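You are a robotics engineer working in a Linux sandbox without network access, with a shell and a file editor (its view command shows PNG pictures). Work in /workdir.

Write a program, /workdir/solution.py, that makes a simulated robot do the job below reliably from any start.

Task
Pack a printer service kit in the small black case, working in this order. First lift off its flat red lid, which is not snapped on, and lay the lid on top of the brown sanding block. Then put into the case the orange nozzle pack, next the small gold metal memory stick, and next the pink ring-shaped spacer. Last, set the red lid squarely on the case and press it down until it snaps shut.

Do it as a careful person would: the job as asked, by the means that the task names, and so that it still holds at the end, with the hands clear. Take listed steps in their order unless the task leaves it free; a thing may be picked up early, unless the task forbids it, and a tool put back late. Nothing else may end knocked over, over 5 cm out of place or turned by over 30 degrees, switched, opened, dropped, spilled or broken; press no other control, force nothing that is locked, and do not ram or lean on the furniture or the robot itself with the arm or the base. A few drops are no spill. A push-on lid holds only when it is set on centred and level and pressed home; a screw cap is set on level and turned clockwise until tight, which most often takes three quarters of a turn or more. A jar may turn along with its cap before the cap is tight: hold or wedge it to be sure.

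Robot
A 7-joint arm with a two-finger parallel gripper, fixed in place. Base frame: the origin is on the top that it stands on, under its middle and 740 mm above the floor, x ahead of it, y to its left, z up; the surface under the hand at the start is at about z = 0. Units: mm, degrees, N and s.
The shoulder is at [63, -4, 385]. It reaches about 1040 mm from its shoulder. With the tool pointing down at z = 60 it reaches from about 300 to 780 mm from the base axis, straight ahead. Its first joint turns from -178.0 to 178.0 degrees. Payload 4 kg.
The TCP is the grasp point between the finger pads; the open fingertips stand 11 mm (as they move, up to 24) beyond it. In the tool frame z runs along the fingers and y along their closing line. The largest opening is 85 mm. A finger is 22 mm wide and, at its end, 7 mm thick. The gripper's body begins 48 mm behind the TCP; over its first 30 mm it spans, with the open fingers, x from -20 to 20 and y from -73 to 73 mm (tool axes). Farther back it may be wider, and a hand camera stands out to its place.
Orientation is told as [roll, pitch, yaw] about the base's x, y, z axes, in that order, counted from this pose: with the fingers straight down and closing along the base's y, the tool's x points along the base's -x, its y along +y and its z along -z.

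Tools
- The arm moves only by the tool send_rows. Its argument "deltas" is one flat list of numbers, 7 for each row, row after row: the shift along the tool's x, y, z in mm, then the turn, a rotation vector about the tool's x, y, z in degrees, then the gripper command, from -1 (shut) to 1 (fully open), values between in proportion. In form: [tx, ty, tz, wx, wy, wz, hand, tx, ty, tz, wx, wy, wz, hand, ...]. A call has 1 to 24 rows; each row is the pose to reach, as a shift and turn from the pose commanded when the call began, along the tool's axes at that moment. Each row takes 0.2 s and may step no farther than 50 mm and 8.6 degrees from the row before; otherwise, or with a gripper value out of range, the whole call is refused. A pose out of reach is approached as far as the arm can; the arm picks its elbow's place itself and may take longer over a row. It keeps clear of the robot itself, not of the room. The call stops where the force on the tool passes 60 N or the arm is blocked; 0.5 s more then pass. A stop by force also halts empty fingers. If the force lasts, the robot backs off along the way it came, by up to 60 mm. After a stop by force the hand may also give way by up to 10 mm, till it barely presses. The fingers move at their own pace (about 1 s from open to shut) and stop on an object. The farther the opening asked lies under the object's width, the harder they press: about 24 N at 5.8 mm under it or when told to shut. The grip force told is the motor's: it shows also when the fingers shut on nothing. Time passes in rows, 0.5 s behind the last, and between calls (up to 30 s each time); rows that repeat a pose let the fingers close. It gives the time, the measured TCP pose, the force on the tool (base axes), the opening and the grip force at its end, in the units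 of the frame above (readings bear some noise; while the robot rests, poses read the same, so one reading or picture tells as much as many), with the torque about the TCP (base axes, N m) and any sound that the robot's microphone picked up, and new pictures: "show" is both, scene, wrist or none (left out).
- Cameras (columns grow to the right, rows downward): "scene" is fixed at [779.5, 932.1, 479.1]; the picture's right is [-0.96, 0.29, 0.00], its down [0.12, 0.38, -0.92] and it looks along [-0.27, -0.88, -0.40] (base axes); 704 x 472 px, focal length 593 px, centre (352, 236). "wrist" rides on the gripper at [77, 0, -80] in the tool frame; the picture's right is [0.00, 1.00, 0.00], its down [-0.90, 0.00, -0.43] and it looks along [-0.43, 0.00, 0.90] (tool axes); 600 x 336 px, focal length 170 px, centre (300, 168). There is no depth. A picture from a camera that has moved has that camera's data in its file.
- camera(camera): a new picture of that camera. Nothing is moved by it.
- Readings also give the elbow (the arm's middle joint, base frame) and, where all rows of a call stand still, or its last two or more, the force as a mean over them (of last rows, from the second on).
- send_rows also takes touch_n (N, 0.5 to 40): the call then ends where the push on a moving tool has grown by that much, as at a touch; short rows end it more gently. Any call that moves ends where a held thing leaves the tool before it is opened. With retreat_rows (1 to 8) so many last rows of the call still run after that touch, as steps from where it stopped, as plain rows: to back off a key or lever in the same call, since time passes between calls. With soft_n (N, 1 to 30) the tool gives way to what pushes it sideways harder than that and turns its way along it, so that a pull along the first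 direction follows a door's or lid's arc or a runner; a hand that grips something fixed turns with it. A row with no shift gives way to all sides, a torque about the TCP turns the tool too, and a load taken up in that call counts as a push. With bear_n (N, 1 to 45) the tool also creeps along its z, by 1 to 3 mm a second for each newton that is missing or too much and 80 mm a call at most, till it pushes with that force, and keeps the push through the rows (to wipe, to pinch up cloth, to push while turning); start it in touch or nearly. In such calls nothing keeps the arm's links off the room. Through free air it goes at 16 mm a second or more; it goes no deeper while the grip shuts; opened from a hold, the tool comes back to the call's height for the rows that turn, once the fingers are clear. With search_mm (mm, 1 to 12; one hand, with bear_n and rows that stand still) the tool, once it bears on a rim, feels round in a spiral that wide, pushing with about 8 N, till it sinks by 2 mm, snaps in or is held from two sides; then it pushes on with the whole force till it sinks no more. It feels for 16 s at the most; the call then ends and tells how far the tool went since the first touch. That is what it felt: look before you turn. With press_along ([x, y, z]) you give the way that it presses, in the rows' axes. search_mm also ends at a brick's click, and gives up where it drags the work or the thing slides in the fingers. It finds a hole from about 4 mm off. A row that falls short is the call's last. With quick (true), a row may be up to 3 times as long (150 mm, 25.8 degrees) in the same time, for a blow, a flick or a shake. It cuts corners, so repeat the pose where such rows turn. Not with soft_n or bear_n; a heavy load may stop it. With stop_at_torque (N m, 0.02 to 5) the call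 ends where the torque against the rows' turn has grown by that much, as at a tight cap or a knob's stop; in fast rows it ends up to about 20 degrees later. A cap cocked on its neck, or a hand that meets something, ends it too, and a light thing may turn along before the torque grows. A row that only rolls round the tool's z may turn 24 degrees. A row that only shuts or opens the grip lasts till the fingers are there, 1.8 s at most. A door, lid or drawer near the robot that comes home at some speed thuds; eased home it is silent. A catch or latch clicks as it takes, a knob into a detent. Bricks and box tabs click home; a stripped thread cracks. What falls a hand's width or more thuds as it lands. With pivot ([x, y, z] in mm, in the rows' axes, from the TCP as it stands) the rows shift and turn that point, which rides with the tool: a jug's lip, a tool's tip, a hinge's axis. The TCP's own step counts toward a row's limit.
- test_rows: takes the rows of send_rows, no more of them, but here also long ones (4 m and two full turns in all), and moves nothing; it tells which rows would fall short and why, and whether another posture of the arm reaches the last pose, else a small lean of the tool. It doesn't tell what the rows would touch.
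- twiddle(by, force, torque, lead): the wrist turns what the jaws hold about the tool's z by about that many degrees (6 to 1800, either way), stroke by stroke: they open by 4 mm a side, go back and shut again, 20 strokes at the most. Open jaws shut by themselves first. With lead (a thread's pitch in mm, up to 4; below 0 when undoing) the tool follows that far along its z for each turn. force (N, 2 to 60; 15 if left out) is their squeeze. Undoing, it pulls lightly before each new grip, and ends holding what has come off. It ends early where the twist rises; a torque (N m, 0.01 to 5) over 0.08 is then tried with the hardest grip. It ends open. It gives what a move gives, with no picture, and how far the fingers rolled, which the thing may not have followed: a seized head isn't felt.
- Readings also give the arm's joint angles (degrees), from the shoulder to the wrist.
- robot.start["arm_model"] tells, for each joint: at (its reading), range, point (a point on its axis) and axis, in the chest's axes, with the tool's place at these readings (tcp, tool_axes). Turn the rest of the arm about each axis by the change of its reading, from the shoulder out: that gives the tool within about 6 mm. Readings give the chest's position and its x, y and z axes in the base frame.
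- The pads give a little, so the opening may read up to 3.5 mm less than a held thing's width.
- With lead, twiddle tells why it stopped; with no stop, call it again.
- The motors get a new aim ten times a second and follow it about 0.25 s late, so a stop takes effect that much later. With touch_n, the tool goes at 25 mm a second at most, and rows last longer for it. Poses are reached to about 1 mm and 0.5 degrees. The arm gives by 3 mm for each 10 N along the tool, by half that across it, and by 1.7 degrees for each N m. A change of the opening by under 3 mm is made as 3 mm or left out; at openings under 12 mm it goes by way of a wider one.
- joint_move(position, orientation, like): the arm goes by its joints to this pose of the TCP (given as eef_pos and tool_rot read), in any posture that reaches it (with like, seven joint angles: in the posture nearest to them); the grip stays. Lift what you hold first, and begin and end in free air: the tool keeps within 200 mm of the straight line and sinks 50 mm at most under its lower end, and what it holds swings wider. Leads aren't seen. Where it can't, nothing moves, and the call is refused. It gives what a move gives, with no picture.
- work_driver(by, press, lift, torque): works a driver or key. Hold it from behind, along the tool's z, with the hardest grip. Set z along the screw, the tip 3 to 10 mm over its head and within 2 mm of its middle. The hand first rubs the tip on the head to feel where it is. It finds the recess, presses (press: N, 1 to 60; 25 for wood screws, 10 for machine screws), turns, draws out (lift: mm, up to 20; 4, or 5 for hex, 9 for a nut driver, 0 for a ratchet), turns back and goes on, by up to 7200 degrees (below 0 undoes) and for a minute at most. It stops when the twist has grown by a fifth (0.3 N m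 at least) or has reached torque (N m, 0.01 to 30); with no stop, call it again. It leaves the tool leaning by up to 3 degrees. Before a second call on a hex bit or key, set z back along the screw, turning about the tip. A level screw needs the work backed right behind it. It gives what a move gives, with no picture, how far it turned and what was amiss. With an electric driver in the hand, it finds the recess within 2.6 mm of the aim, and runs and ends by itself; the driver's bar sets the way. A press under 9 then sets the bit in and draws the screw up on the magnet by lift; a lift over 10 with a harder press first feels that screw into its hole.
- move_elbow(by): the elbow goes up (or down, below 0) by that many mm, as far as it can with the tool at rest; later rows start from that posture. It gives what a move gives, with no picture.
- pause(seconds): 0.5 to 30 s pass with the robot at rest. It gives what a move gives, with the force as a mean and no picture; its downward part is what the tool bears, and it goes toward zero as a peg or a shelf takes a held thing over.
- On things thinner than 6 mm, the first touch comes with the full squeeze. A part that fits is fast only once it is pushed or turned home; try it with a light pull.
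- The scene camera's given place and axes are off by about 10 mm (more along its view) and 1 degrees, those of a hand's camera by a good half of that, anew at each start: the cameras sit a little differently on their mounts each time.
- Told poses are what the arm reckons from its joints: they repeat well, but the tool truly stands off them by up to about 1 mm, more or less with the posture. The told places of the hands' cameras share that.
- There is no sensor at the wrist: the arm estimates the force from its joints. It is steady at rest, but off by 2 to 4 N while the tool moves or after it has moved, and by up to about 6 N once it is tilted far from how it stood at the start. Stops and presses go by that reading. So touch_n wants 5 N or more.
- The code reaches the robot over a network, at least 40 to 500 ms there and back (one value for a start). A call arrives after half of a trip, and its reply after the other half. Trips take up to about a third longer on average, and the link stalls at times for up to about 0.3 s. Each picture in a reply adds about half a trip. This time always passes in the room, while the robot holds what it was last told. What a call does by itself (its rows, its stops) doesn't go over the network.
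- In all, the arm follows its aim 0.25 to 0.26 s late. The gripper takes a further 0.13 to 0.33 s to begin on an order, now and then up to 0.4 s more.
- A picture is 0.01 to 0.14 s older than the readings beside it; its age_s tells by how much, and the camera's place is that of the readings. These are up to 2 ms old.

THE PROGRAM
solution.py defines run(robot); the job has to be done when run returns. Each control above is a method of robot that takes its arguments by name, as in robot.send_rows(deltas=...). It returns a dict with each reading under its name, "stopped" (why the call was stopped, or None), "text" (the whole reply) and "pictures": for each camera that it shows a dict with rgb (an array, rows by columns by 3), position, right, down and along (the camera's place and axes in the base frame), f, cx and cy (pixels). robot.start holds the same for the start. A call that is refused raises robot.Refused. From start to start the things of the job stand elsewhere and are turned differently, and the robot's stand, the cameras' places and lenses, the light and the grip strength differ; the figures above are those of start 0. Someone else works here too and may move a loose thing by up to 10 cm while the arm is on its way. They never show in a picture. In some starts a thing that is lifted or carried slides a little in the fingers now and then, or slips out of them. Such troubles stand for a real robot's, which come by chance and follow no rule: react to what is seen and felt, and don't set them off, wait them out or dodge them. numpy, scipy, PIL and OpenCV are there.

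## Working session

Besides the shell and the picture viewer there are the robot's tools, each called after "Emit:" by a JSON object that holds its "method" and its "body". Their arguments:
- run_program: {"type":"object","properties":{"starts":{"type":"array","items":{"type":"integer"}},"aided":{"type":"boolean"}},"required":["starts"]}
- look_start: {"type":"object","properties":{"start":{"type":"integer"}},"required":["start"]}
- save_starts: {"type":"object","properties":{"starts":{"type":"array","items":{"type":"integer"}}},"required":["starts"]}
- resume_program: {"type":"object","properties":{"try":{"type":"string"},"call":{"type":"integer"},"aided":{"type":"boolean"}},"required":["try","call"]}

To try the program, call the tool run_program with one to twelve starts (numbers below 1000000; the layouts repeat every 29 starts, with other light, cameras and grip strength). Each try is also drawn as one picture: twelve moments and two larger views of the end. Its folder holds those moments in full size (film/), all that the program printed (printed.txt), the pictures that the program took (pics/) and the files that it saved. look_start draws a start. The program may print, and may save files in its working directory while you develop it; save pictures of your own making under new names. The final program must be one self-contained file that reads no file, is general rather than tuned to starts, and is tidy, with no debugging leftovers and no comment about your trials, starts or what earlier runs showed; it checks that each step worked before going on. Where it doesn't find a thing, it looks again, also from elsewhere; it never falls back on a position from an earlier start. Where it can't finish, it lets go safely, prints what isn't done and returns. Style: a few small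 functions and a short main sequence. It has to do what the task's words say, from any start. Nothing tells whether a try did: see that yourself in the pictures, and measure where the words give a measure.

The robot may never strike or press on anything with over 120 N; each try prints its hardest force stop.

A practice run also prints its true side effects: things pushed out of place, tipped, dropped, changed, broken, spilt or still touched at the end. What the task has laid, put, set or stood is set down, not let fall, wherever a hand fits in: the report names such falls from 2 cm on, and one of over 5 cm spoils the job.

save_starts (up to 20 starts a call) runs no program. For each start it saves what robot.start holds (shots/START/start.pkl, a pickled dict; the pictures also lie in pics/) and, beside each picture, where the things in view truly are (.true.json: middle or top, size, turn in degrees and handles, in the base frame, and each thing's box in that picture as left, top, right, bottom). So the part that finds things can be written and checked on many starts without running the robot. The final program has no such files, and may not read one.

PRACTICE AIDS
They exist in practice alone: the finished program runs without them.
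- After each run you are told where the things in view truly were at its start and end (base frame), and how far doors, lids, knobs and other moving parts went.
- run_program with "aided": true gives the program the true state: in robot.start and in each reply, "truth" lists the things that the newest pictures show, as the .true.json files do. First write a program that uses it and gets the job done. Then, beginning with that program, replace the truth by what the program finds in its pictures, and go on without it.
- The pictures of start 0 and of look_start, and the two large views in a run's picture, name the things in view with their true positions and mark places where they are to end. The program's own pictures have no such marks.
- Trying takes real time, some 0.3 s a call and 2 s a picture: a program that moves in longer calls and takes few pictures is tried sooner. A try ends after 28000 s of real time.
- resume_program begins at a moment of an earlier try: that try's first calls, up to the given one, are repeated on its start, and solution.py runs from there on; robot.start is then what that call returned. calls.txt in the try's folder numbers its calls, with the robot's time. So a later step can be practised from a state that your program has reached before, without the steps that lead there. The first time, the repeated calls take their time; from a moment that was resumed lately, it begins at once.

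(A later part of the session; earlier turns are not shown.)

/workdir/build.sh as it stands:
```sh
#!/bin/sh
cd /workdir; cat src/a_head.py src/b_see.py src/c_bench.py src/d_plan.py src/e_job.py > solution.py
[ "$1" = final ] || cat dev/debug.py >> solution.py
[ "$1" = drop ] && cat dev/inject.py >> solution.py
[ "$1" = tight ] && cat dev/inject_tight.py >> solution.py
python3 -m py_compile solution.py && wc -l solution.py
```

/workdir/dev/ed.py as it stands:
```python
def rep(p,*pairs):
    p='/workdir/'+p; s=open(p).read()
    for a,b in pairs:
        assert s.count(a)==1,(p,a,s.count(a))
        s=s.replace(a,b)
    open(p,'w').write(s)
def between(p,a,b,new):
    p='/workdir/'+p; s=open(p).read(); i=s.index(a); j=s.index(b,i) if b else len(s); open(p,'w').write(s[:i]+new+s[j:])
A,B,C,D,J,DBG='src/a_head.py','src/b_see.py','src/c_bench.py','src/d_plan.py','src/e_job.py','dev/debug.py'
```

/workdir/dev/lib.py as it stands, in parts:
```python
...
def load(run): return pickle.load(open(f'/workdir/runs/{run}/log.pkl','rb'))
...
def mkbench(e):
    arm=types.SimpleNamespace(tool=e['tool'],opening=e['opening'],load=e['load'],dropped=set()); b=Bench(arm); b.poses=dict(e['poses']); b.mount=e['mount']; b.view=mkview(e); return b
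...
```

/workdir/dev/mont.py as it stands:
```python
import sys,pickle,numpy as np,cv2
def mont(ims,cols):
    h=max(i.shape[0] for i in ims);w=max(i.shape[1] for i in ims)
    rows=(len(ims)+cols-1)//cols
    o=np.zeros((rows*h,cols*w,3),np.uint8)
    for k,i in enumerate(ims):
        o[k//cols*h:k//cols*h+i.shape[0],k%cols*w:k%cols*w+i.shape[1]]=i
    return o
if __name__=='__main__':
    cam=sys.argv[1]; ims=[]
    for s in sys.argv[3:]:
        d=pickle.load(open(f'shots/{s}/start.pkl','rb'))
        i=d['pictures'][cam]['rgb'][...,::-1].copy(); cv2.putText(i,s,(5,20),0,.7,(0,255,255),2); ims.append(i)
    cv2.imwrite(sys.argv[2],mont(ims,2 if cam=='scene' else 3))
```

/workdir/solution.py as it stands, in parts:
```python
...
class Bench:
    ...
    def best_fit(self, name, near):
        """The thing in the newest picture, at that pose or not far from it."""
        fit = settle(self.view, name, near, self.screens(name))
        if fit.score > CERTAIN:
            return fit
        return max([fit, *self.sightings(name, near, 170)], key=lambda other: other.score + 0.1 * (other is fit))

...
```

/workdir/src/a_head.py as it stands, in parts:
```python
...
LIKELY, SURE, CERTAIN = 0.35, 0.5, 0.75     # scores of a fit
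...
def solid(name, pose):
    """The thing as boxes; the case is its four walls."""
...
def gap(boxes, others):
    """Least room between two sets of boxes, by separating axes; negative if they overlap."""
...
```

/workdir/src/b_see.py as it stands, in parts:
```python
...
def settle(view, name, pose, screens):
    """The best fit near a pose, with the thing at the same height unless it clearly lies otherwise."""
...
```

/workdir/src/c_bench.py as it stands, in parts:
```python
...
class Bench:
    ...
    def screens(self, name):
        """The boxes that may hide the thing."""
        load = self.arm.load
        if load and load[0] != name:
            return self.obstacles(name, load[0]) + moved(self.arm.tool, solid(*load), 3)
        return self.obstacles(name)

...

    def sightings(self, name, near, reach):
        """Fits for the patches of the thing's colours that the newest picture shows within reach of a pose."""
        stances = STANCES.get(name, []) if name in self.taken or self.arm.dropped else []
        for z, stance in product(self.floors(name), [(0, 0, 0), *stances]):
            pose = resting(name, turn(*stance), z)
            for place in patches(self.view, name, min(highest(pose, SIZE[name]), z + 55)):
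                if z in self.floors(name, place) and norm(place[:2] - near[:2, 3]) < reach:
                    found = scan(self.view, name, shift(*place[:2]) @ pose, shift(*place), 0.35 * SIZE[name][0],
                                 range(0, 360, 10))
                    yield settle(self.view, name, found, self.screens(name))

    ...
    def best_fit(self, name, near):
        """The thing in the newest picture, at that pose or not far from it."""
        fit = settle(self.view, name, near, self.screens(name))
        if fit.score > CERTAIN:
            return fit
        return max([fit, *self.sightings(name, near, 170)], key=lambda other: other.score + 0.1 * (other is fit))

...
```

View /tmp/o.png

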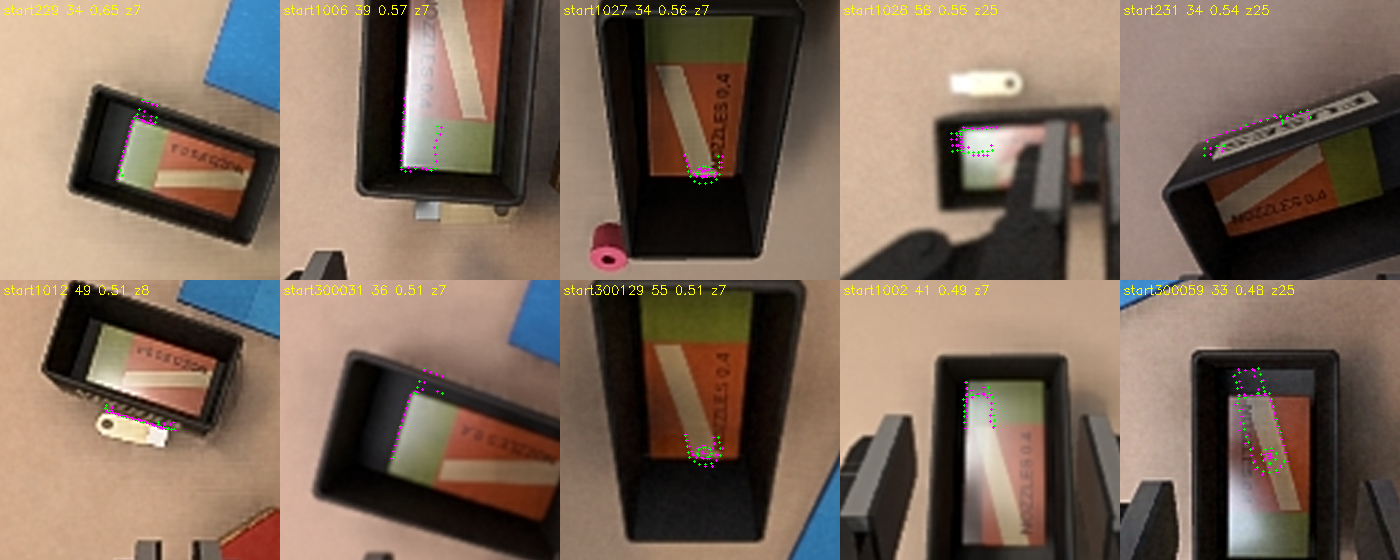

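```bash
cd /workdir && python3 - <<'E'
import sys; sys.path.insert(0,'dev')
from ed import *
rep(C,('''    def sightings(self, name, near, reach):''','''    def measure(self, name, near):
        """The best fit near a pose in the newest picture. The pack's pale parts can look like a stick under it."""
        fit = settle(self.view, name, near, self.screens(name))
        if name == "stick" and "pack" in self.poses:
            fit.score *= gap(solid(name, fit.pose), solid("pack", self.poses["pack"])) > -4
        return fit

    def sightings(self, name, near, reach):'''),
('''                    yield settle(self.view, name, found, self.screens(name))''','''                    yield self.measure(name, found)'''),
('''        fit = settle(self.view, name, near, self.screens(name))
        if fit.score > CERTAIN:''','''        fit = self.measure(name, near)
        if fit.score > CERTAIN:'''))
E
awk 'length>120' src/*.py; OMP_NUM_THREADS=1 timeout 500 python3 dev/incase.py 068 065 061 046 040 | grep inside; python3 -c "
import pickle; R=pickle.load(open('/tmp/incase.pkl','rb')); print([(r[0][4:],r[1],float(r[3])) for r in sorted(R,key=lambda r:-r[3]) if not r[2] and r[0]!='065_start1010'][:6])"; ./build.sh final
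```

```text
inside False 251 [0.   0.   0.   0.27 0.31 0.35 0.46 0.82 0.85]
inside True 111 [0.   0.   0.   0.66 0.76 0.84 0.91 0.96 0.99]
[('start1028', 58, 0.55), ('start231', 34, 0.54), ('start1012', 49, 0.51), ('start300031', 36, 0.48), ('start300059', 33, 0.48), ('start1011', 41, 0.47)]
1216 solution.py
```

Emit:
{"method": "run_program", "body": {"starts": [292,293,294,295,296,297,298,299,300,301,302,303]}}

```text
start 292: the program ran to its end; ended at 261 s after 152 calls; force stops 0; side effects: none; picture: runs/069_start292/film.png
truly, at the start (base frame, mm): fuse case lid middle [388.0, 207.0, 67.0], turned 180.0 degrees; sanding block middle [526.0, 74.0, 15.0], turned 29.0 degrees; nozzle pack middle [394.0, 310.0, 9.0], turned 177.0 degrees; fuse case middle [388.0, 207.0, 30.0], turned 180.0 degrees; metal memory stick middle [240.0, 448.0, 3.0], turned -161.0 degrees; pink printed spacer middle [561.0, 393.0, 10.0], turned 130.0 degrees; pink printed cube middle [588.0, -38.0, 13.0], turned 116.0 degrees; grey printed bracket middle [490.0, -102.0, 18.0], turned -32.0 degrees; blue printed gear middle [585.0, -100.0, 10.0], turned 79.0 degrees; steel tweezers middle [434.0, -30.0, 4.0], turned 166.0 degrees; tweezer leaf middle [437.0, -36.0, 4.0], turned to -0.0 degrees (shut 0.0, open 4.0); blue printed hook middle [651.0, -73.0, 8.0], turned -106.0 degrees; cross screwdriver middle [480.0, -170.0, 15.0], turned -178.0 degrees; green printed cube middle [710.0, -15.0, 13.0], turned -143.0 degrees; white printed spacer middle [698.0, -116.0, 10.0], turned 42.0 degrees; hex key middle [670.0, -165.0, 3.0], turned -175.0 degrees
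truly, at the end (base frame, mm): fuse case lid middle [387.0, 208.0, 66.0], turned 179.0 degrees; sanding block middle [526.0, 74.0, 15.0], turned 30.0 degrees; fuse case middle [387.0, 208.0, 30.0], turned 180.0 degrees; sponge middle [250.0, 150.0, 16.0]; tweezer leaf middle [437.0, -36.0, 4.0], turned to -0.0 degrees (shut 0.0, open 4.0); steel tweezers middle [434.0, -30.0, 4.0], turned 166.0 degrees; pink printed cube middle [588.0, -38.0, 13.0], turned 116.0 degrees; grey printed bracket middle [490.0, -102.0, 18.0], turned -32.0 degrees; wire brush middle [300.0, -118.0, 20.0], turned -179.0 degrees; blue printed gear middle [585.0, -100.0, 10.0], turned 79.0 degrees; stuck first layer middle [750.0, 140.0, 9.0], turned 180.0 degrees; spare build plate middle [750.0, 140.0, 3.0], turned 180.0 degrees; cross screwdriver middle [480.0, -170.0, 15.0], turned -178.0 degrees; green printed cube middle [710.0, -15.0, 13.0], turned -143.0 degrees; blue printed hook middle [651.0, -73.0, 8.0], turned -106.0 degrees; microfibre cloth middle [23.0, 55.0, 3.0], its own corners [[174.0, 222.0, 3.0], [-142.0, 205.0, 4.0], [-128.0, -111.0, 3.0], [190.0, -96.0, 5.0]], 100% lying open
truly, parts that move: tweezer leaf turns from 0 (shut) to 4 (open) degrees: -0 at the start, -0 to -0 on the way, -0 at the end
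Trying again: the stick slipped out.

start 293: the program ran to its end; ended at 336 s after 163 calls; force stops 0; side effects: none; picture: runs/069_start293/film.png
truly, at the start (base frame, mm): fuse case lid middle [443.0, -104.0, 67.0], turned 98.0 degrees; sanding block middle [203.0, -221.0, 15.0], turned -116.0 degrees; nozzle pack middle [442.0, -274.0, 9.0], turned -173.0 degrees; fuse case middle [443.0, -105.0, 30.0], turned 98.0 degrees; metal memory stick middle [598.0, 2.0, 3.0], turned -44.0 degrees; pink printed spacer middle [433.0, 71.0, 10.0], turned -111.0 degrees; grey printed bracket middle [274.0, -419.0, 18.0], turned -77.0 degrees; cross screwdriver middle [219.0, -460.0, 15.0], turned 137.0 degrees; blue printed gear middle [343.0, -484.0, 10.0], turned 34.0 degrees; pink printed cube middle [389.0, -443.0, 13.0], turned 71.0 degrees; steel tweezers middle [285.0, -328.0, 4.0], turned 121.0 degrees; blue printed hook middle [408.0, -512.0, 8.0], turned -151.0 degrees; tweezer leaf middle [284.0, -334.0, 4.0], turned to -0.0 degrees (shut 0.0, open 4.0); hex key middle [357.0, -590.0, 3.0], turned 140.0 degrees; orange filament spool middle [163.0, -700.0, 453.0], turned 175.0 degrees; white printed spacer middle [412.0, -576.0, 10.0], turned -3.0 degrees
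truly, at the end (base frame, mm): fuse case lid middle [444.0, -105.0, 67.0], turned 99.0 degrees; sanding block middle [203.0, -221.0, 15.0], turned -115.0 degrees; fuse case middle [444.0, -105.0, 30.0], turned 98.0 degrees; sponge middle [283.0, -71.0, 16.0]; tweezer leaf middle [284.0, -334.0, 4.0], turned to -0.0 degrees (shut 0.0, open 4.0); steel tweezers middle [285.0, -328.0, 4.0], turned 121.0 degrees; pink printed cube middle [389.0, -443.0, 13.0], turned 71.0 degrees; grey printed bracket middle [274.0, -419.0, 18.0], turned -77.0 degrees; wire brush middle [129.0, -296.0, 20.0], turned 136.0 degrees; stuck first layer middle [629.0, -431.0, 9.0], turned 135.0 degrees; spare build plate middle [629.0, -431.0, 3.0], turned 135.0 degrees; blue printed gear middle [343.0, -484.0, 10.0], turned 34.0 degrees; green printed cube middle [491.0, -513.0, 13.0], turned 172.0 degrees; microfibre cloth middle [55.0, 22.0, 3.0], its own corners [[280.0, 35.0, 3.0], [45.0, 245.0, 4.0], [-169.0, 12.0, 3.0], [66.0, -203.0, 5.0]], 100% lying open; blue printed hook middle [408.0, -512.0, 8.0], turned -151.0 degrees
truly, parts that move: tweezer leaf turns from 0 (shut) to 4 (open) degrees: -0 at the start, -0 to -0 on the way, -0 at the end

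start 294: the program ran to its end; ended at 266 s after 141 calls; force stops 0; side effects: none; picture: runs/069_start294/film.png
truly, at the start (base frame, mm): fuse case lid middle [417.0, -105.0, 67.0], turned -132.0 degrees; sanding block middle [503.0, -193.0, 15.0], turned 156.0 degrees; nozzle pack middle [721.0, -103.0, 9.0], turned 86.0 degrees; fuse case middle [417.0, -104.0, 30.0], turned -132.0 degrees; metal memory stick middle [275.0, 95.0, 3.0], turned 110.0 degrees; pink printed spacer middle [595.0, -50.0, 10.0], turned 112.0 degrees
truly, at the end (base frame, mm): fuse case lid middle [417.0, -106.0, 67.0], turned -132.0 degrees; sanding block middle [503.0, -193.0, 15.0], turned 156.0 degrees; fuse case middle [417.0, -106.0, 30.0], turned -132.0 degrees; sponge middle [283.0, -71.0, 16.0]; tweezer leaf middle [284.0, -334.0, 4.0], turned to -0.0 degrees (shut 0.0, open 4.0); steel tweezers middle [285.0, -328.0, 4.0], turned 121.0 degrees; pink printed cube middle [389.0, -443.0, 13.0], turned 71.0 degrees; grey printed bracket middle [274.0, -419.0, 18.0], turned -77.0 degrees; wire brush middle [129.0, -296.0, 20.0], turned 136.0 degrees; microfibre cloth middle [55.0, 22.0, 3.0], its own corners [[280.0, 35.0, 3.0], [45.0, 245.0, 4.0], [-169.0, 12.0, 3.0], [66.0, -203.0, 5.0]], 100% lying open; blue printed gear middle [343.0, -484.0, 10.0], turned 34.0 degrees; stuck first layer middle [629.0, -431.0, 9.0], turned 135.0 degrees; spare build plate middle [629.0, -431.0, 3.0], turned 135.0 degrees; cross screwdriver middle [219.0, -460.0, 15.0], turned 137.0 degrees; blue printed hook middle [408.0, -512.0, 8.0], turned -151.0 degrees; green printed cube middle [491.0, -513.0, 13.0], turned 172.0 degrees
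truly, parts that move: tweezer leaf turns from 0 (shut) to 4 (open) degrees: -0 at the start, -0 to -0 on the way, -0 at the end

start 295: the program ran to its end; ended at 322 s after 167 calls; force stops 0; side effects: none; picture: runs/069_start295/film.png
truly, at the start (base frame, mm): fuse case lid middle [381.0, 246.0, 67.0], turned 0.0 degrees; sanding block middle [458.0, 137.0, 15.0], turned 79.0 degrees; nozzle pack middle [810.0, 345.0, 9.0], turned 21.0 degrees; fuse case middle [381.0, 246.0, 30.0], turned 0.0 degrees; metal memory stick middle [420.0, 306.0, 3.0], turned -21.0 degrees; pink printed spacer middle [480.0, 518.0, 10.0], turned -161.0 degrees; sponge middle [250.0, 200.0, 16.0]
truly, at the end (base frame, mm): fuse case lid middle [380.0, 245.0, 67.0], turned 0.0 degrees; sanding block middle [458.0, 137.0, 15.0], turned 79.0 degrees; fuse case middle [380.0, 245.0, 30.0], turned 0.0 degrees; sponge middle [250.0, 200.0, 16.0]; tweezer leaf middle [437.0, 14.0, 4.0], turned to -0.0 degrees (shut 0.0, open 4.0); steel tweezers middle [434.0, 20.0, 4.0], turned 166.0 degrees; grey printed bracket middle [490.0, -52.0, 18.0], turned -32.0 degrees; pink printed cube middle [588.0, 12.0, 13.0], turned 116.0 degrees; wire brush middle [300.0, -68.0, 20.0], turned -179.0 degrees; blue printed gear middle [585.0, -50.0, 10.0], turned 79.0 degrees; stuck first layer middle [750.0, 190.0, 9.0], turned 180.0 degrees; spare build plate middle [750.0, 190.0, 3.0], turned 180.0 degrees; cross screwdriver middle [480.0, -120.0, 15.0], turned -178.0 degrees; blue printed hook middle [651.0, -23.0, 8.0], turned -106.0 degrees; microfibre cloth middle [23.0, 105.0, 3.0], its own corners [[174.0, 272.0, 3.0], [-142.0, 255.0, 4.0], [-128.0,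 -61.0, 3.0], [190.0, -46.0, 5.0]], 100% lying open; green printed cube middle [710.0, 35.0, 13.0], turned -143.0 degrees
truly, parts that move: tweezer leaf turns from 0 (shut) to 4 (open) degrees: -0 at the start, -0 to -0 on the way, -0 at the end
Trying again: the stick had to be moved first.

start 296: the program ran to its end; ended at 339 s after 182 calls; force stops 0; side effects: none; picture: runs/069_start296/film.png
truly, at the start (base frame, mm): fuse case lid middle [449.0, 362.0, 67.0], turned 180.0 degrees; sanding block middle [462.0, 145.0, 15.0], turned 48.0 degrees; nozzle pack middle [687.0, 361.0, 9.0], turned -141.0 degrees; fuse case middle [450.0, 362.0, 30.0], turned 180.0 degrees; metal memory stick middle [378.0, 521.0, 3.0], turned -160.0 degrees; pink printed spacer middle [595.0, 529.0, 10.0], turned 165.0 degrees; steel tweezers middle [434.0, 20.0, 4.0], turned 166.0 degrees; sponge middle [250.0, 200.0, 16.0]; tweezer leaf middle [437.0, 14.0, 4.0], turned to -0.0 degrees (shut 0.0, open 4.0); pink printed cube middle [588.0, 12.0, 13.0], turned 116.0 degrees; stuck first layer middle [750.0, 190.0, 9.0], turned 180.0 degrees; grey printed bracket middle [490.0, -52.0, 18.0], turned -32.0 degrees; spare build plate middle [750.0, 190.0, 3.0], turned 180.0 degrees; green printed cube middle [710.0, 35.0, 13.0], turned -143.0 degrees
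truly, at the end (base frame, mm): fuse case lid middle [450.0, 364.0, 67.0], turned 180.0 degrees; sanding block middle [462.0, 145.0, 15.0], turned 48.0 degrees; fuse case middle [450.0, 363.0, 30.0], turned 180.0 degrees; sponge middle [250.0, 200.0, 16.0]; stuck first layer middle [750.0, 190.0, 9.0], turned 180.0 degrees; spare build plate middle [750.0, 190.0, 3.0], turned 180.0 degrees; steel tweezers middle [434.0, 20.0, 4.0], turned 166.0 degrees; tweezer leaf middle [437.0, 14.0, 4.0], turned to -0.0 degrees (shut 0.0, open 4.0); pink printed cube middle [588.0, 12.0, 13.0], turned 116.0 degrees; grey printed bracket middle [490.0, -52.0, 18.0], turned -32.0 degrees; ruler middle [750.0, 85.0, 2.0], turned 180.0 degrees
truly, parts that move: tweezer leaf turns from 0 (shut) to 4 (open) degrees: -0 at the start, -0 to -0 on the way, -0 at the end
Trying again: the pack slipped out.
Trying again: the fingers missed the pack.
Trying again: the pack has moved.

start 297: the program ran to its end; ended at 372 s after 177 calls; force stops 0; side effects: none; picture: runs/069_start297/film.png
truly, at the start (base frame, mm): fuse case lid middle [533.0, 204.0, 67.0], turned 149.0 degrees; sanding block middle [363.0, 115.0, 15.0], turned -50.0 degrees; nozzle pack middle [848.0, 286.0, 9.0], turned 102.0 degrees; fuse case middle [534.0, 204.0, 30.0], turned 149.0 degrees; metal memory stick middle [204.0, 392.0, 3.0], turned -143.0 degrees; pink printed spacer middle [603.0, 428.0, 10.0], turned -37.0 degrees; sponge middle [250.0, 150.0, 16.0]
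truly, at the end (base frame, mm): fuse case lid middle [534.0, 205.0, 67.0], turned 150.0 degrees; sanding block middle [363.0, 115.0, 15.0], turned -50.0 degrees; fuse case middle [534.0, 205.0, 30.0], turned 149.0 degrees; stuck first layer middle [750.0, 140.0, 9.0], turned 180.0 degrees; spare build plate middle [750.0, 140.0, 3.0], turned 180.0 degrees; pink printed cube middle [588.0, -38.0, 13.0], turned 116.0 degrees; steel tweezers middle [434.0, -30.0, 4.0], turned 166.0 degrees; tweezer leaf middle [437.0, -36.0, 4.0], turned to -0.0 degrees (shut 0.0, open 4.0); green printed cube middle [710.0, -15.0, 13.0], turned -143.0 degrees; ruler middle [750.0, 35.0, 2.0], turned 180.0 degrees; sponge middle [250.0, 150.0, 16.0]; blue printed hook middle [651.0, -73.0, 8.0], turned -106.0 degrees; grey printed bracket middle [490.0, -102.0, 18.0], turned -32.0 degrees; blue printed gear middle [585.0, -100.0, 10.0], turned 79.0 degrees; orange printed gear middle [765.0, -50.0, 10.0], turned 180.0 degrees; white printed spacer middle [698.0, -116.0, 10.0], turned 42.0 degrees
truly, parts that move: tweezer leaf turns from 0 (shut) to 4 (open) degrees: -0 at the start, -0 to -0 on the way, -0 at the end
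Trying again: the pack had to be moved first.

start 298: the program ran to its end; ended at 263 s after 153 calls; force stops 0; side effects: none; picture: runs/069_start298/film.png
truly, at the start (base frame, mm): fuse case lid middle [247.0, -525.0, 67.0], turned -171.0 degrees; sanding block middle [65.0, -272.0, 15.0], turned -63.0 degrees; nozzle pack middle [391.0, -628.0, 9.0], turned -49.0 degrees; fuse case middle [248.0, -525.0, 30.0], turned -171.0 degrees; metal memory stick middle [504.0, -494.0, 3.0], turned -143.0 degrees; pink printed spacer middle [348.0, -307.0, 10.0], turned 31.0 degrees; grey printed bracket middle [-52.0, -490.0, 18.0], turned -122.0 degrees; steel tweezers middle [20.0, -434.0, 4.0], turned 76.0 degrees; tweezer leaf middle [14.0, -437.0, 4.0], turned to -0.0 degrees (shut 0.0, open 4.0); pink printed cube middle [12.0, -588.0, 13.0], turned 26.0 degrees; cross screwdriver middle [-120.0, -480.0, 15.0], turned 92.0 degrees; blue printed gear middle [-50.0, -585.0, 10.0], turned -11.0 degrees; blue printed hook middle [-23.0, -651.0, 8.0], turned 164.0 degrees; insulating tape middle [-270.0, -280.0, 430.0], turned 90.0 degrees; wire brush middle [-68.0, -300.0, 20.0], turned 91.0 degrees; masking tape middle [-330.0, -390.0, 433.0], turned 90.0 degrees
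truly, at the end (base frame, mm): fuse case lid middle [246.0, -527.0, 66.0], turned -171.0 degrees; sanding block middle [65.0, -272.0, 15.0], turned -63.0 degrees; fuse case middle [246.0, -527.0, 30.0], turned -171.0 degrees; stuck first layer middle [190.0, -750.0, 9.0], turned 90.0 degrees; spare build plate middle [190.0, -750.0, 3.0], turned 90.0 degrees; pink printed cube middle [12.0, -588.0, 13.0], turned 26.0 degrees; steel tweezers middle [20.0, -434.0, 4.0], turned 76.0 degrees; tweezer leaf middle [14.0, -437.0, 4.0], turned to -0.0 degrees (shut 0.0, open 4.0); sponge middle [200.0, -250.0, 16.0]; green printed cube middle [35.0, -710.0, 13.0], turned 127.0 degrees; ruler middle [85.0, -750.0, 2.0], turned 90.0 degrees; grey printed bracket middle [-52.0, -490.0, 18.0], turned -122.0 degrees; blue printed hook middle [-23.0, -651.0, 8.0], turned 164.0 degrees; blue printed gear middle [-50.0, -585.0, 10.0], turned -11.0 degrees; orange printed gear middle [0.0, -765.0, 10.0], turned 90.0 degrees; white printed spacer middle [-66.0, -698.0, 10.0], turned -48.0 degrees
truly, parts that move: tweezer leaf turns from 0 (shut) to 4 (open) degrees: -0 at the start, -0 to -0 on the way, -0 at the end; sliding caliper jaw slides from 0 (shut) to 150 (open) mm: 21 at the start, 21 to 21 on the way, 21 at the end

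start 299: the program ran to its end; ended at 354 s after 189 calls; force stops 0; side effects: none; picture: runs/069_start299/film.png
truly, at the start (base frame, mm): fuse case lid middle [575.0, 199.0, 67.0], turned 90.0 degrees; sanding block middle [424.0, 96.0, 15.0], turned 44.0 degrees; nozzle pack middle [721.0, 356.0, 9.0], turned 139.0 degrees; fuse case middle [575.0, 198.0, 30.0], turned 90.0 degrees; metal memory stick middle [368.0, 260.0, 3.0], turned -103.0 degrees; pink printed spacer middle [569.0, 284.0, 10.0], turned 169.0 degrees; sponge middle [250.0, 150.0, 16.0]
truly, at the end (base frame, mm): fuse case lid middle [575.0, 199.0, 67.0], turned 90.0 degrees; sanding block middle [424.0, 96.0, 15.0], turned 44.0 degrees; fuse case middle [575.0, 199.0, 30.0], turned 90.0 degrees; stuck first layer middle [750.0, 140.0, 9.0], turned 180.0 degrees; spare build plate middle [750.0, 140.0, 3.0], turned 180.0 degrees; pink printed cube middle [588.0, -38.0, 13.0], turned 116.0 degrees; ruler middle [750.0, 35.0, 2.0], turned 180.0 degrees; green printed cube middle [710.0, -15.0, 13.0], turned -143.0 degrees; steel tweezers middle [434.0, -30.0, 4.0], turned 166.0 degrees; tweezer leaf middle [437.0, -36.0, 4.0], turned to -0.0 degrees (shut 0.0, open 4.0); blue printed hook middle [651.0, -73.0, 8.0], turned -106.0 degrees; blue printed gear middle [585.0, -100.0, 10.0], turned 79.0 degrees; grey printed bracket middle [490.0, -102.0, 18.0], turned -32.0 degrees; orange printed gear middle [765.0, -50.0, 10.0], turned 180.0 degrees; sponge middle [250.0, 150.0, 16.0]; orange printed star middle [818.0, -19.0, 6.0], turned 153.0 degrees
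truly, parts that move: tweezer leaf turns from 0 (shut) to 4 (open) degrees: -0 at the start, -0 to -0 on the way, -0 at the end
Trying again: the fingers missed the pack.
Trying again: the pack has moved.
Trying again: the pack had to be moved first.

start 300: the program ran to its end; ended at 356 s after 179 calls; force stops 0; side effects: none; picture: runs/069_start300/film.png
truly, at the start (base frame, mm): fuse case lid middle [424.0, 225.0, 67.0], turned -134.0 degrees; sanding block middle [519.0, 73.0, 15.0], turned -79.0 degrees; nozzle pack middle [505.0, 411.0, 9.0], turned 3.0 degrees; fuse case middle [425.0, 225.0, 30.0], turned -134.0 degrees; metal memory stick middle [341.0, 424.0, 3.0], turned 150.0 degrees; pink printed spacer middle [406.0, 320.0, 10.0], turned -36.0 degrees; steel tweezers middle [434.0, -30.0, 4.0], turned 166.0 degrees; tweezer leaf middle [437.0, -36.0, 4.0], turned to -0.0 degrees (shut 0.0, open 4.0); pink printed cube middle [588.0, -38.0, 13.0], turned 116.0 degrees; grey printed bracket middle [490.0, -102.0, 18.0], turned -32.0 degrees; insulating tape middle [280.0, -320.0, 430.0], turned 180.0 degrees; blue printed gear middle [585.0, -100.0, 10.0], turned 79.0 degrees; sponge middle [250.0, 150.0, 16.0]; cross screwdriver middle [480.0, -170.0, 15.0], turned -178.0 degrees; wire brush middle [300.0, -118.0, 20.0], turned -179.0 degrees; blue printed hook middle [651.0, -73.0, 8.0], turned -106.0 degrees
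truly, at the end (base frame, mm): fuse case lid middle [425.0, 225.0, 66.0], turned -134.0 degrees; sanding block middle [519.0, 73.0, 15.0], turned -79.0 degrees; fuse case middle [425.0, 225.0, 30.0], turned -134.0 degrees; sponge middle [250.0, 150.0, 16.0]; steel tweezers middle [434.0, -30.0, 4.0], turned 166.0 degrees; tweezer leaf middle [437.0, -36.0, 4.0], turned to -0.0 degrees (shut 0.0, open 4.0); pink printed cube middle [588.0, -38.0, 13.0], turned 116.0 degrees; grey printed bracket middle [490.0, -102.0, 18.0], turned -32.0 degrees; stuck first layer middle [750.0, 140.0, 9.0], turned 180.0 degrees; spare build plate middle [750.0, 140.0, 3.0], turned 180.0 degrees; blue printed gear middle [585.0, -100.0, 10.0], turned 79.0 degrees; wire brush middle [300.0, -118.0, 20.0], turned -179.0 degrees; green printed cube middle [710.0, -15.0, 13.0], turned -143.0 degrees; blue printed hook middle [651.0, -73.0, 8.0], turned -106.0 degrees; ruler middle [750.0, 35.0, 2.0], turned 180.0 degrees; cross screwdriver middle [480.0, -170.0, 15.0], turned -178.0 degrees
truly, parts that move: tweezer leaf turns from 0 (shut) to 4 (open) degrees: -0 at the start, -0 to -0 on the way, -0 at the end
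Trying again: the fingers missed the pack.
Trying again: the pack has moved.

start 301: the program ran to its end; ended at 460 s after 206 calls; force stops 0; side effects: none; picture: runs/069_start301/film.png
truly, at the start (base frame, mm): fuse case lid middle [407.0, 157.0, 67.0], turned -122.0 degrees; sanding block middle [533.0, 16.0, 15.0], turned -175.0 degrees; nozzle pack middle [650.0, 354.0, 9.0], turned -92.0 degrees; fuse case middle [407.0, 157.0, 30.0], turned -122.0 degrees; metal memory stick middle [342.0, 295.0, 3.0], turned 138.0 degrees; pink printed spacer middle [567.0, 298.0, 10.0], turned 72.0 degrees; pink printed cube middle [588.0, -88.0, 13.0], turned 116.0 degrees; steel tweezers middle [434.0, -80.0, 4.0], turned 166.0 degrees; tweezer leaf middle [437.0, -86.0, 4.0], turned to -0.0 degrees (shut 0.0, open 4.0); grey printed bracket middle [490.0, -152.0, 18.0], turned -32.0 degrees; blue printed gear middle [585.0, -150.0, 10.0], turned 79.0 degrees; green printed cube middle [710.0, -65.0, 13.0], turned -143.0 degrees; blue printed hook middle [651.0, -123.0, 8.0], turned -106.0 degrees; stuck first layer middle [750.0, 90.0, 9.0], turned 180.0 degrees; spare build plate middle [750.0, 90.0, 3.0], turned 180.0 degrees; ruler middle [750.0, -15.0, 2.0], turned 180.0 degrees
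truly, at the end (base frame, mm): fuse case lid middle [404.0, 153.0, 67.0], turned -122.0 degrees; sanding block middle [534.0, 16.0, 15.0], turned -175.0 degrees; fuse case middle [404.0, 153.0, 30.0], turned -122.0 degrees; sponge middle [250.0, 100.0, 16.0]; tweezer leaf middle [437.0, -86.0, 4.0], turned to -0.0 degrees (shut 0.0, open 4.0); steel tweezers middle [434.0, -80.0, 4.0], turned 166.0 degrees; pink printed cube middle [588.0, -88.0, 13.0], turned 116.0 degrees; grey printed bracket middle [490.0, -152.0, 18.0], turned -32.0 degrees; wire brush middle [300.0, -168.0, 20.0], turned -179.0 degrees; stuck first layer middle [750.0, 90.0, 9.0], turned 180.0 degrees; blue printed gear middle [585.0, -150.0, 10.0], turned 79.0 degrees; spare build plate middle [750.0, 90.0, 3.0], turned 180.0 degrees; green printed cube middle [710.0, -65.0, 13.0], turned -143.0 degrees; blue printed hook middle [651.0, -123.0, 8.0], turned -106.0 degrees; cross screwdriver middle [480.0, -220.0, 15.0], turned -178.0 degrees; ruler middle [750.0, -15.0, 2.0], turned 180.0 degrees
truly, parts that move: tweezer leaf turns from 0 (shut) to 4 (open) degrees: -0 at the start, -0 to -0 on the way, -0 at the end
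Trying again: the pack slipped out.
Trying again: the pack had to be moved first.

start 302: the program ran to its end; ended at 286 s after 153 calls; force stops 0; side effects: none; picture: runs/069_start302/film.png
truly, at the start (base frame, mm): fuse case lid middle [449.0, 253.0, 67.0], turned 180.0 degrees; sanding block middle [295.0, -31.0, 15.0], turned -91.0 degrees; nozzle pack middle [749.0, 399.0, 9.0], turned -2.0 degrees; fuse case middle [450.0, 253.0, 30.0], turned 180.0 degrees; metal memory stick middle [145.0, 336.0, 3.0], turned -83.0 degrees; pink printed spacer middle [347.0, 300.0, 10.0], turned 32.0 degrees
truly, at the end (base frame, mm): fuse case lid middle [449.0, 252.0, 67.0], turned 180.0 degrees; sanding block middle [295.0, -31.0, 15.0], turned -91.0 degrees; fuse case middle [449.0, 251.0, 30.0], turned 180.0 degrees; sponge middle [250.0, 100.0, 16.0]; steel tweezers middle [434.0, -80.0, 4.0], turned 166.0 degrees; tweezer leaf middle [437.0, -86.0, 4.0], turned to -0.0 degrees (shut 0.0, open 4.0); stuck first layer middle [750.0, 90.0, 9.0], turned 180.0 degrees; spare build plate middle [750.0, 90.0, 3.0], turned 180.0 degrees; pink printed cube middle [588.0, -88.0, 13.0], turned 116.0 degrees; grey printed bracket middle [490.0, -152.0, 18.0], turned -32.0 degrees; ruler middle [750.0, -15.0, 2.0], turned 180.0 degrees; green printed cube middle [710.0, -65.0, 13.0], turned -143.0 degrees
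truly, parts that move: tweezer leaf turns from 0 (shut) to 4 (open) degrees: -0 at the start, -0 to -0 on the way, -0 at the end

start 303: the program ran to its end; ended at 385 s after 200 calls; force stops 0; side effects: none; picture: runs/069_start303/film.png
truly, at the start (base frame, mm): fuse case lid middle [397.0, 232.0, 67.0], turned -61.0 degrees; sanding block middle [432.0, 93.0, 15.0], turned -139.0 degrees; nozzle pack middle [731.0, 426.0, 9.0], turned 152.0 degrees; fuse case middle [397.0, 232.0, 30.0], turned -61.0 degrees; metal memory stick middle [252.0, 234.0, 3.0], turned -23.0 degrees; pink printed spacer middle [573.0, 331.0, 10.0], turned -131.0 degrees; sponge middle [250.0, 150.0, 16.0]
truly, at the end (base frame, mm): fuse case lid middle [398.0, 231.0, 67.0], turned -61.0 degrees; sanding block middle [433.0, 93.0, 15.0], turned -139.0 degrees; fuse case middle [398.0, 231.0, 30.0], turned -61.0 degrees; sponge middle [250.0, 150.0, 16.0]; tweezer leaf middle [437.0, -36.0, 4.0], turned to -0.0 degrees (shut 0.0, open 4.0); steel tweezers middle [434.0, -30.0, 4.0], turned 166.0 degrees; pink printed cube middle [588.0, -38.0, 13.0], turned 116.0 degrees; grey printed bracket middle [490.0, -102.0, 18.0], turned -32.0 degrees; stuck first layer middle [750.0, 140.0, 9.0], turned 180.0 degrees; wire brush middle [300.0, -118.0, 20.0], turned -179.0 degrees; spare build plate middle [750.0, 140.0, 3.0], turned 180.0 degrees; blue printed gear middle [585.0, -100.0, 10.0], turned 79.0 degrees; green printed cube middle [710.0, -15.0, 13.0], turned -143.0 degrees; blue printed hook middle [651.0, -73.0, 8.0], turned -106.0 degrees; ruler middle [750.0, 35.0, 2.0], turned 180.0 degrees; cross screwdriver middle [480.0, -170.0,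 15.0], turned -178.0 degrees
truly, parts that move: tweezer leaf turns from 0 (shut) to 4 (open) degrees: -0 at the start, -0 to -0 on the way, -0 at the end
Trying again: the fingers missed the pack.
Trying again: the pack has moved.
Trying again: the pack had to be moved first.
```

```bash
cd /workdir && cp solution.py old/solution_069_final.py && cp -r src old/src_069 && OMP_NUM_THREADS=1 python3 dev/contents2.py 069; cat > /tmp/b.py <<'E'
import sys; sys.path.insert(0,'/workdir/dev')
from lib import *
R=pickle.load(open('/tmp/incase.pkl','rb'))
for run,i,inside,s,z in R:
    if inside and s<0.55:
        e=load(run)[i]; b=mkbench(e); b.taken={'lid','pack','stick'}; P=e['poses']
        raw=settle(b.view,'stick',P['stick'],b.screens('stick')); f=b.best_fit('stick',P['stick'])
        print(run,i,s,'raw',round(raw.score,2),'now',round(f.score,2),'gap',round(gap(solid('stick',raw.pose),solid('pack',P['pack'])),1),'pack z',P['pack'][2,3].round(),'stick z',P['stick'][2,3].round())
E
OMP_NUM_THREADS=1 python3 /tmp/b.py
```

```text
068_start1003 48 0.53 raw 0 now 0.53 gap 0.0 pack z 13.0 stick z 25.0
068_start1010 65 0 raw 0.98 now 0.98 gap 0.0 pack z 13.0 stick z 25.0
068_start1027 63 0.3 raw 0.65 now 0.65 gap 0.0 pack z 13.0 stick z 25.0
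065_start1022 96 0.29 raw 0.74 now 0.74 gap 0.0 pack z 13.0 stick z 25.0
065_start1027 102 0.39 raw 0.69 now 0.69 gap 0.0 pack z 13.0 stick z 25.0
061_start300162 43 0.29 raw 0.62 now 0.62 gap 0.0 pack z 13.0 stick z 25.0
046_start1022 71 0.35 raw 0 now 0.35 gap 0.0 pack z 13.0 stick z 25.0
046_start1022 72 0.35 raw 0 now 0.35 gap 0.0 pack z 13.0 stick z 25.0
046_start1024 74 0 raw 0 now 0 gap 0.0 pack z 13.0 stick z 25.0
046_start1024 82 0 raw 0 now 0 gap 0.0 pack z 13.0 stick z 25.0
046_start1024 83 0 raw 0 now 0 gap 0.0 pack z 13.0 stick z 25.0
046_start1024 97 0 raw 0 now 0 gap 0.0 pack z 13.0 stick z 25.0
046_start1024 98 0 raw 0 now 0 gap 0.0 pack z 13.0 stick z 25.0
046_start1024 100 0 raw 0 now 0 gap 0.0 pack z 13.0 stick z 25.0
046_start1028 66 0.39 raw 0.4 now 0.4 gap 0.0 pack z 13.0 stick z 25.0
046_start1028 67 0.28 raw 0.43 now 0.43 gap 0.0 pack z 13.0 stick z 25.0
046_start1028 68 0.5 raw 0.77 now 0.77 gap 0.0 pack z 13.0 stick z 25.0
046_start1032 53 0.35 raw 0.63 now 0.63 gap 0.0 pack z 13.0 stick z 25.0
```

View /tmp/o.png

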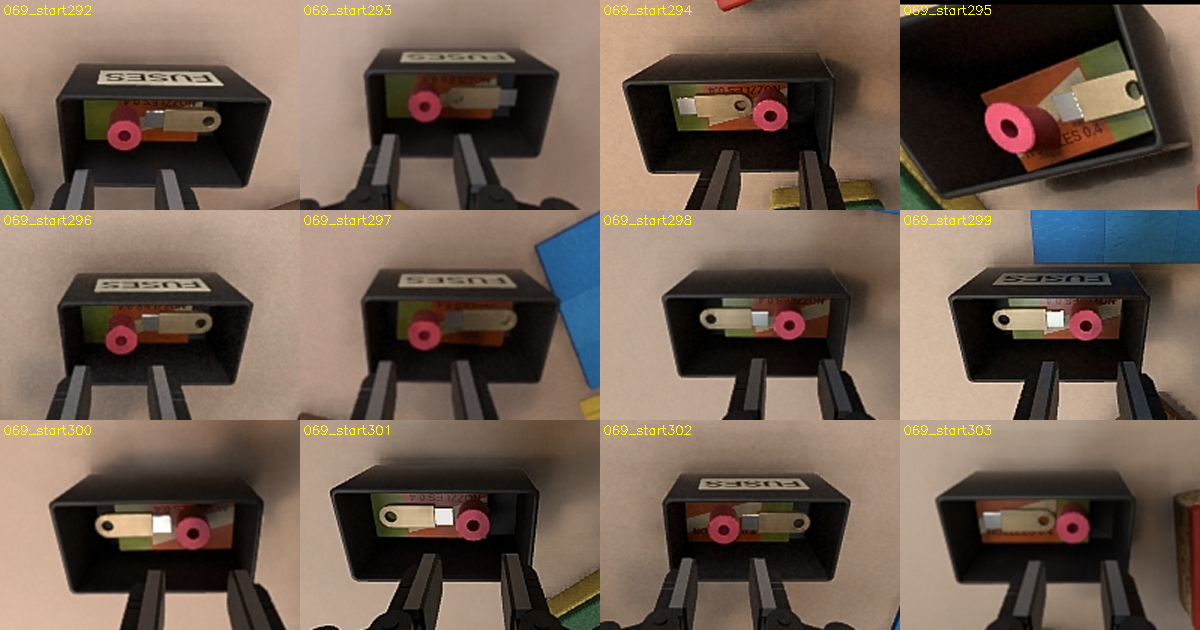

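```bash
cd /workdir && cmp solution.py old/solution_069_final.py && echo same && wc -l solution.py && ls runs | tail -3 && cat dev/contents2.py | head -60
```

```text
same
1216 solution.py
069_start301
069_start302
069_start303
"""contents of the case from the pictures of a clean build"""
import sys; sys.path.insert(0,'/workdir/dev')
from lib import *
ims=[]
for d in sorted(sum((glob.glob(f'/workdir/runs/{p}_*') for p in sys.argv[1:]),[])):
    fs=sorted(glob.glob(d+'/pics/*wrist.png'))
    j=json.load(open(fs[-1][:-3]+'json'))
    r,dn,al=(np.array(j[k]) for k in('right','down','along'))
    tx=-0.9*dn-0.43*al; tz=-0.43*dn+0.9*al
    tcp=np.array(j['position'])-77*tx+80*tz
    c=np.array([tcp[0],tcp[1],30.])
    best=None
    for f in fs[-18:]:
        im=cv2.imread(f); j=json.load(open(f[:-3]+'json')); j['rgb']=im[...,::-1]
        v=View(j,np.eye(4),[]); p=v.project(c[None])[0]
        if not(40<p[0]<560 and 40<p[1]<300): continue
        m=np.zeros(im.shape[:2],np.uint8); cv2.circle(m,(int(p[0]),int(p[1])),45,1,-1)
        s=(m*v.masks['spacer']).sum()
        if s>60 and (m*v.masks['lid']).sum()<1800 and np.linalg.norm(np.array(j['position'])[:2]-c[:2])<110: best=(im,p) if s>120 or best is None else best
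    im,p=best or (im,(300,168)); x,y=int(p[0]),int(p[1])
    o=cv2.resize(cv2.copyMakeBorder(im,110,110,110,110,0)[y+40:y+180,x+10:x+210],(300,210),interpolation=cv2.INTER_CUBIC)
    cv2.putText(o,os.path.basename(d),(3,14),0,.42,(0,255,255),1); ims.append(o)
cv2.imwrite('/tmp/o.png',mont(ims,4 if len(ims)<=12 else 5))
```

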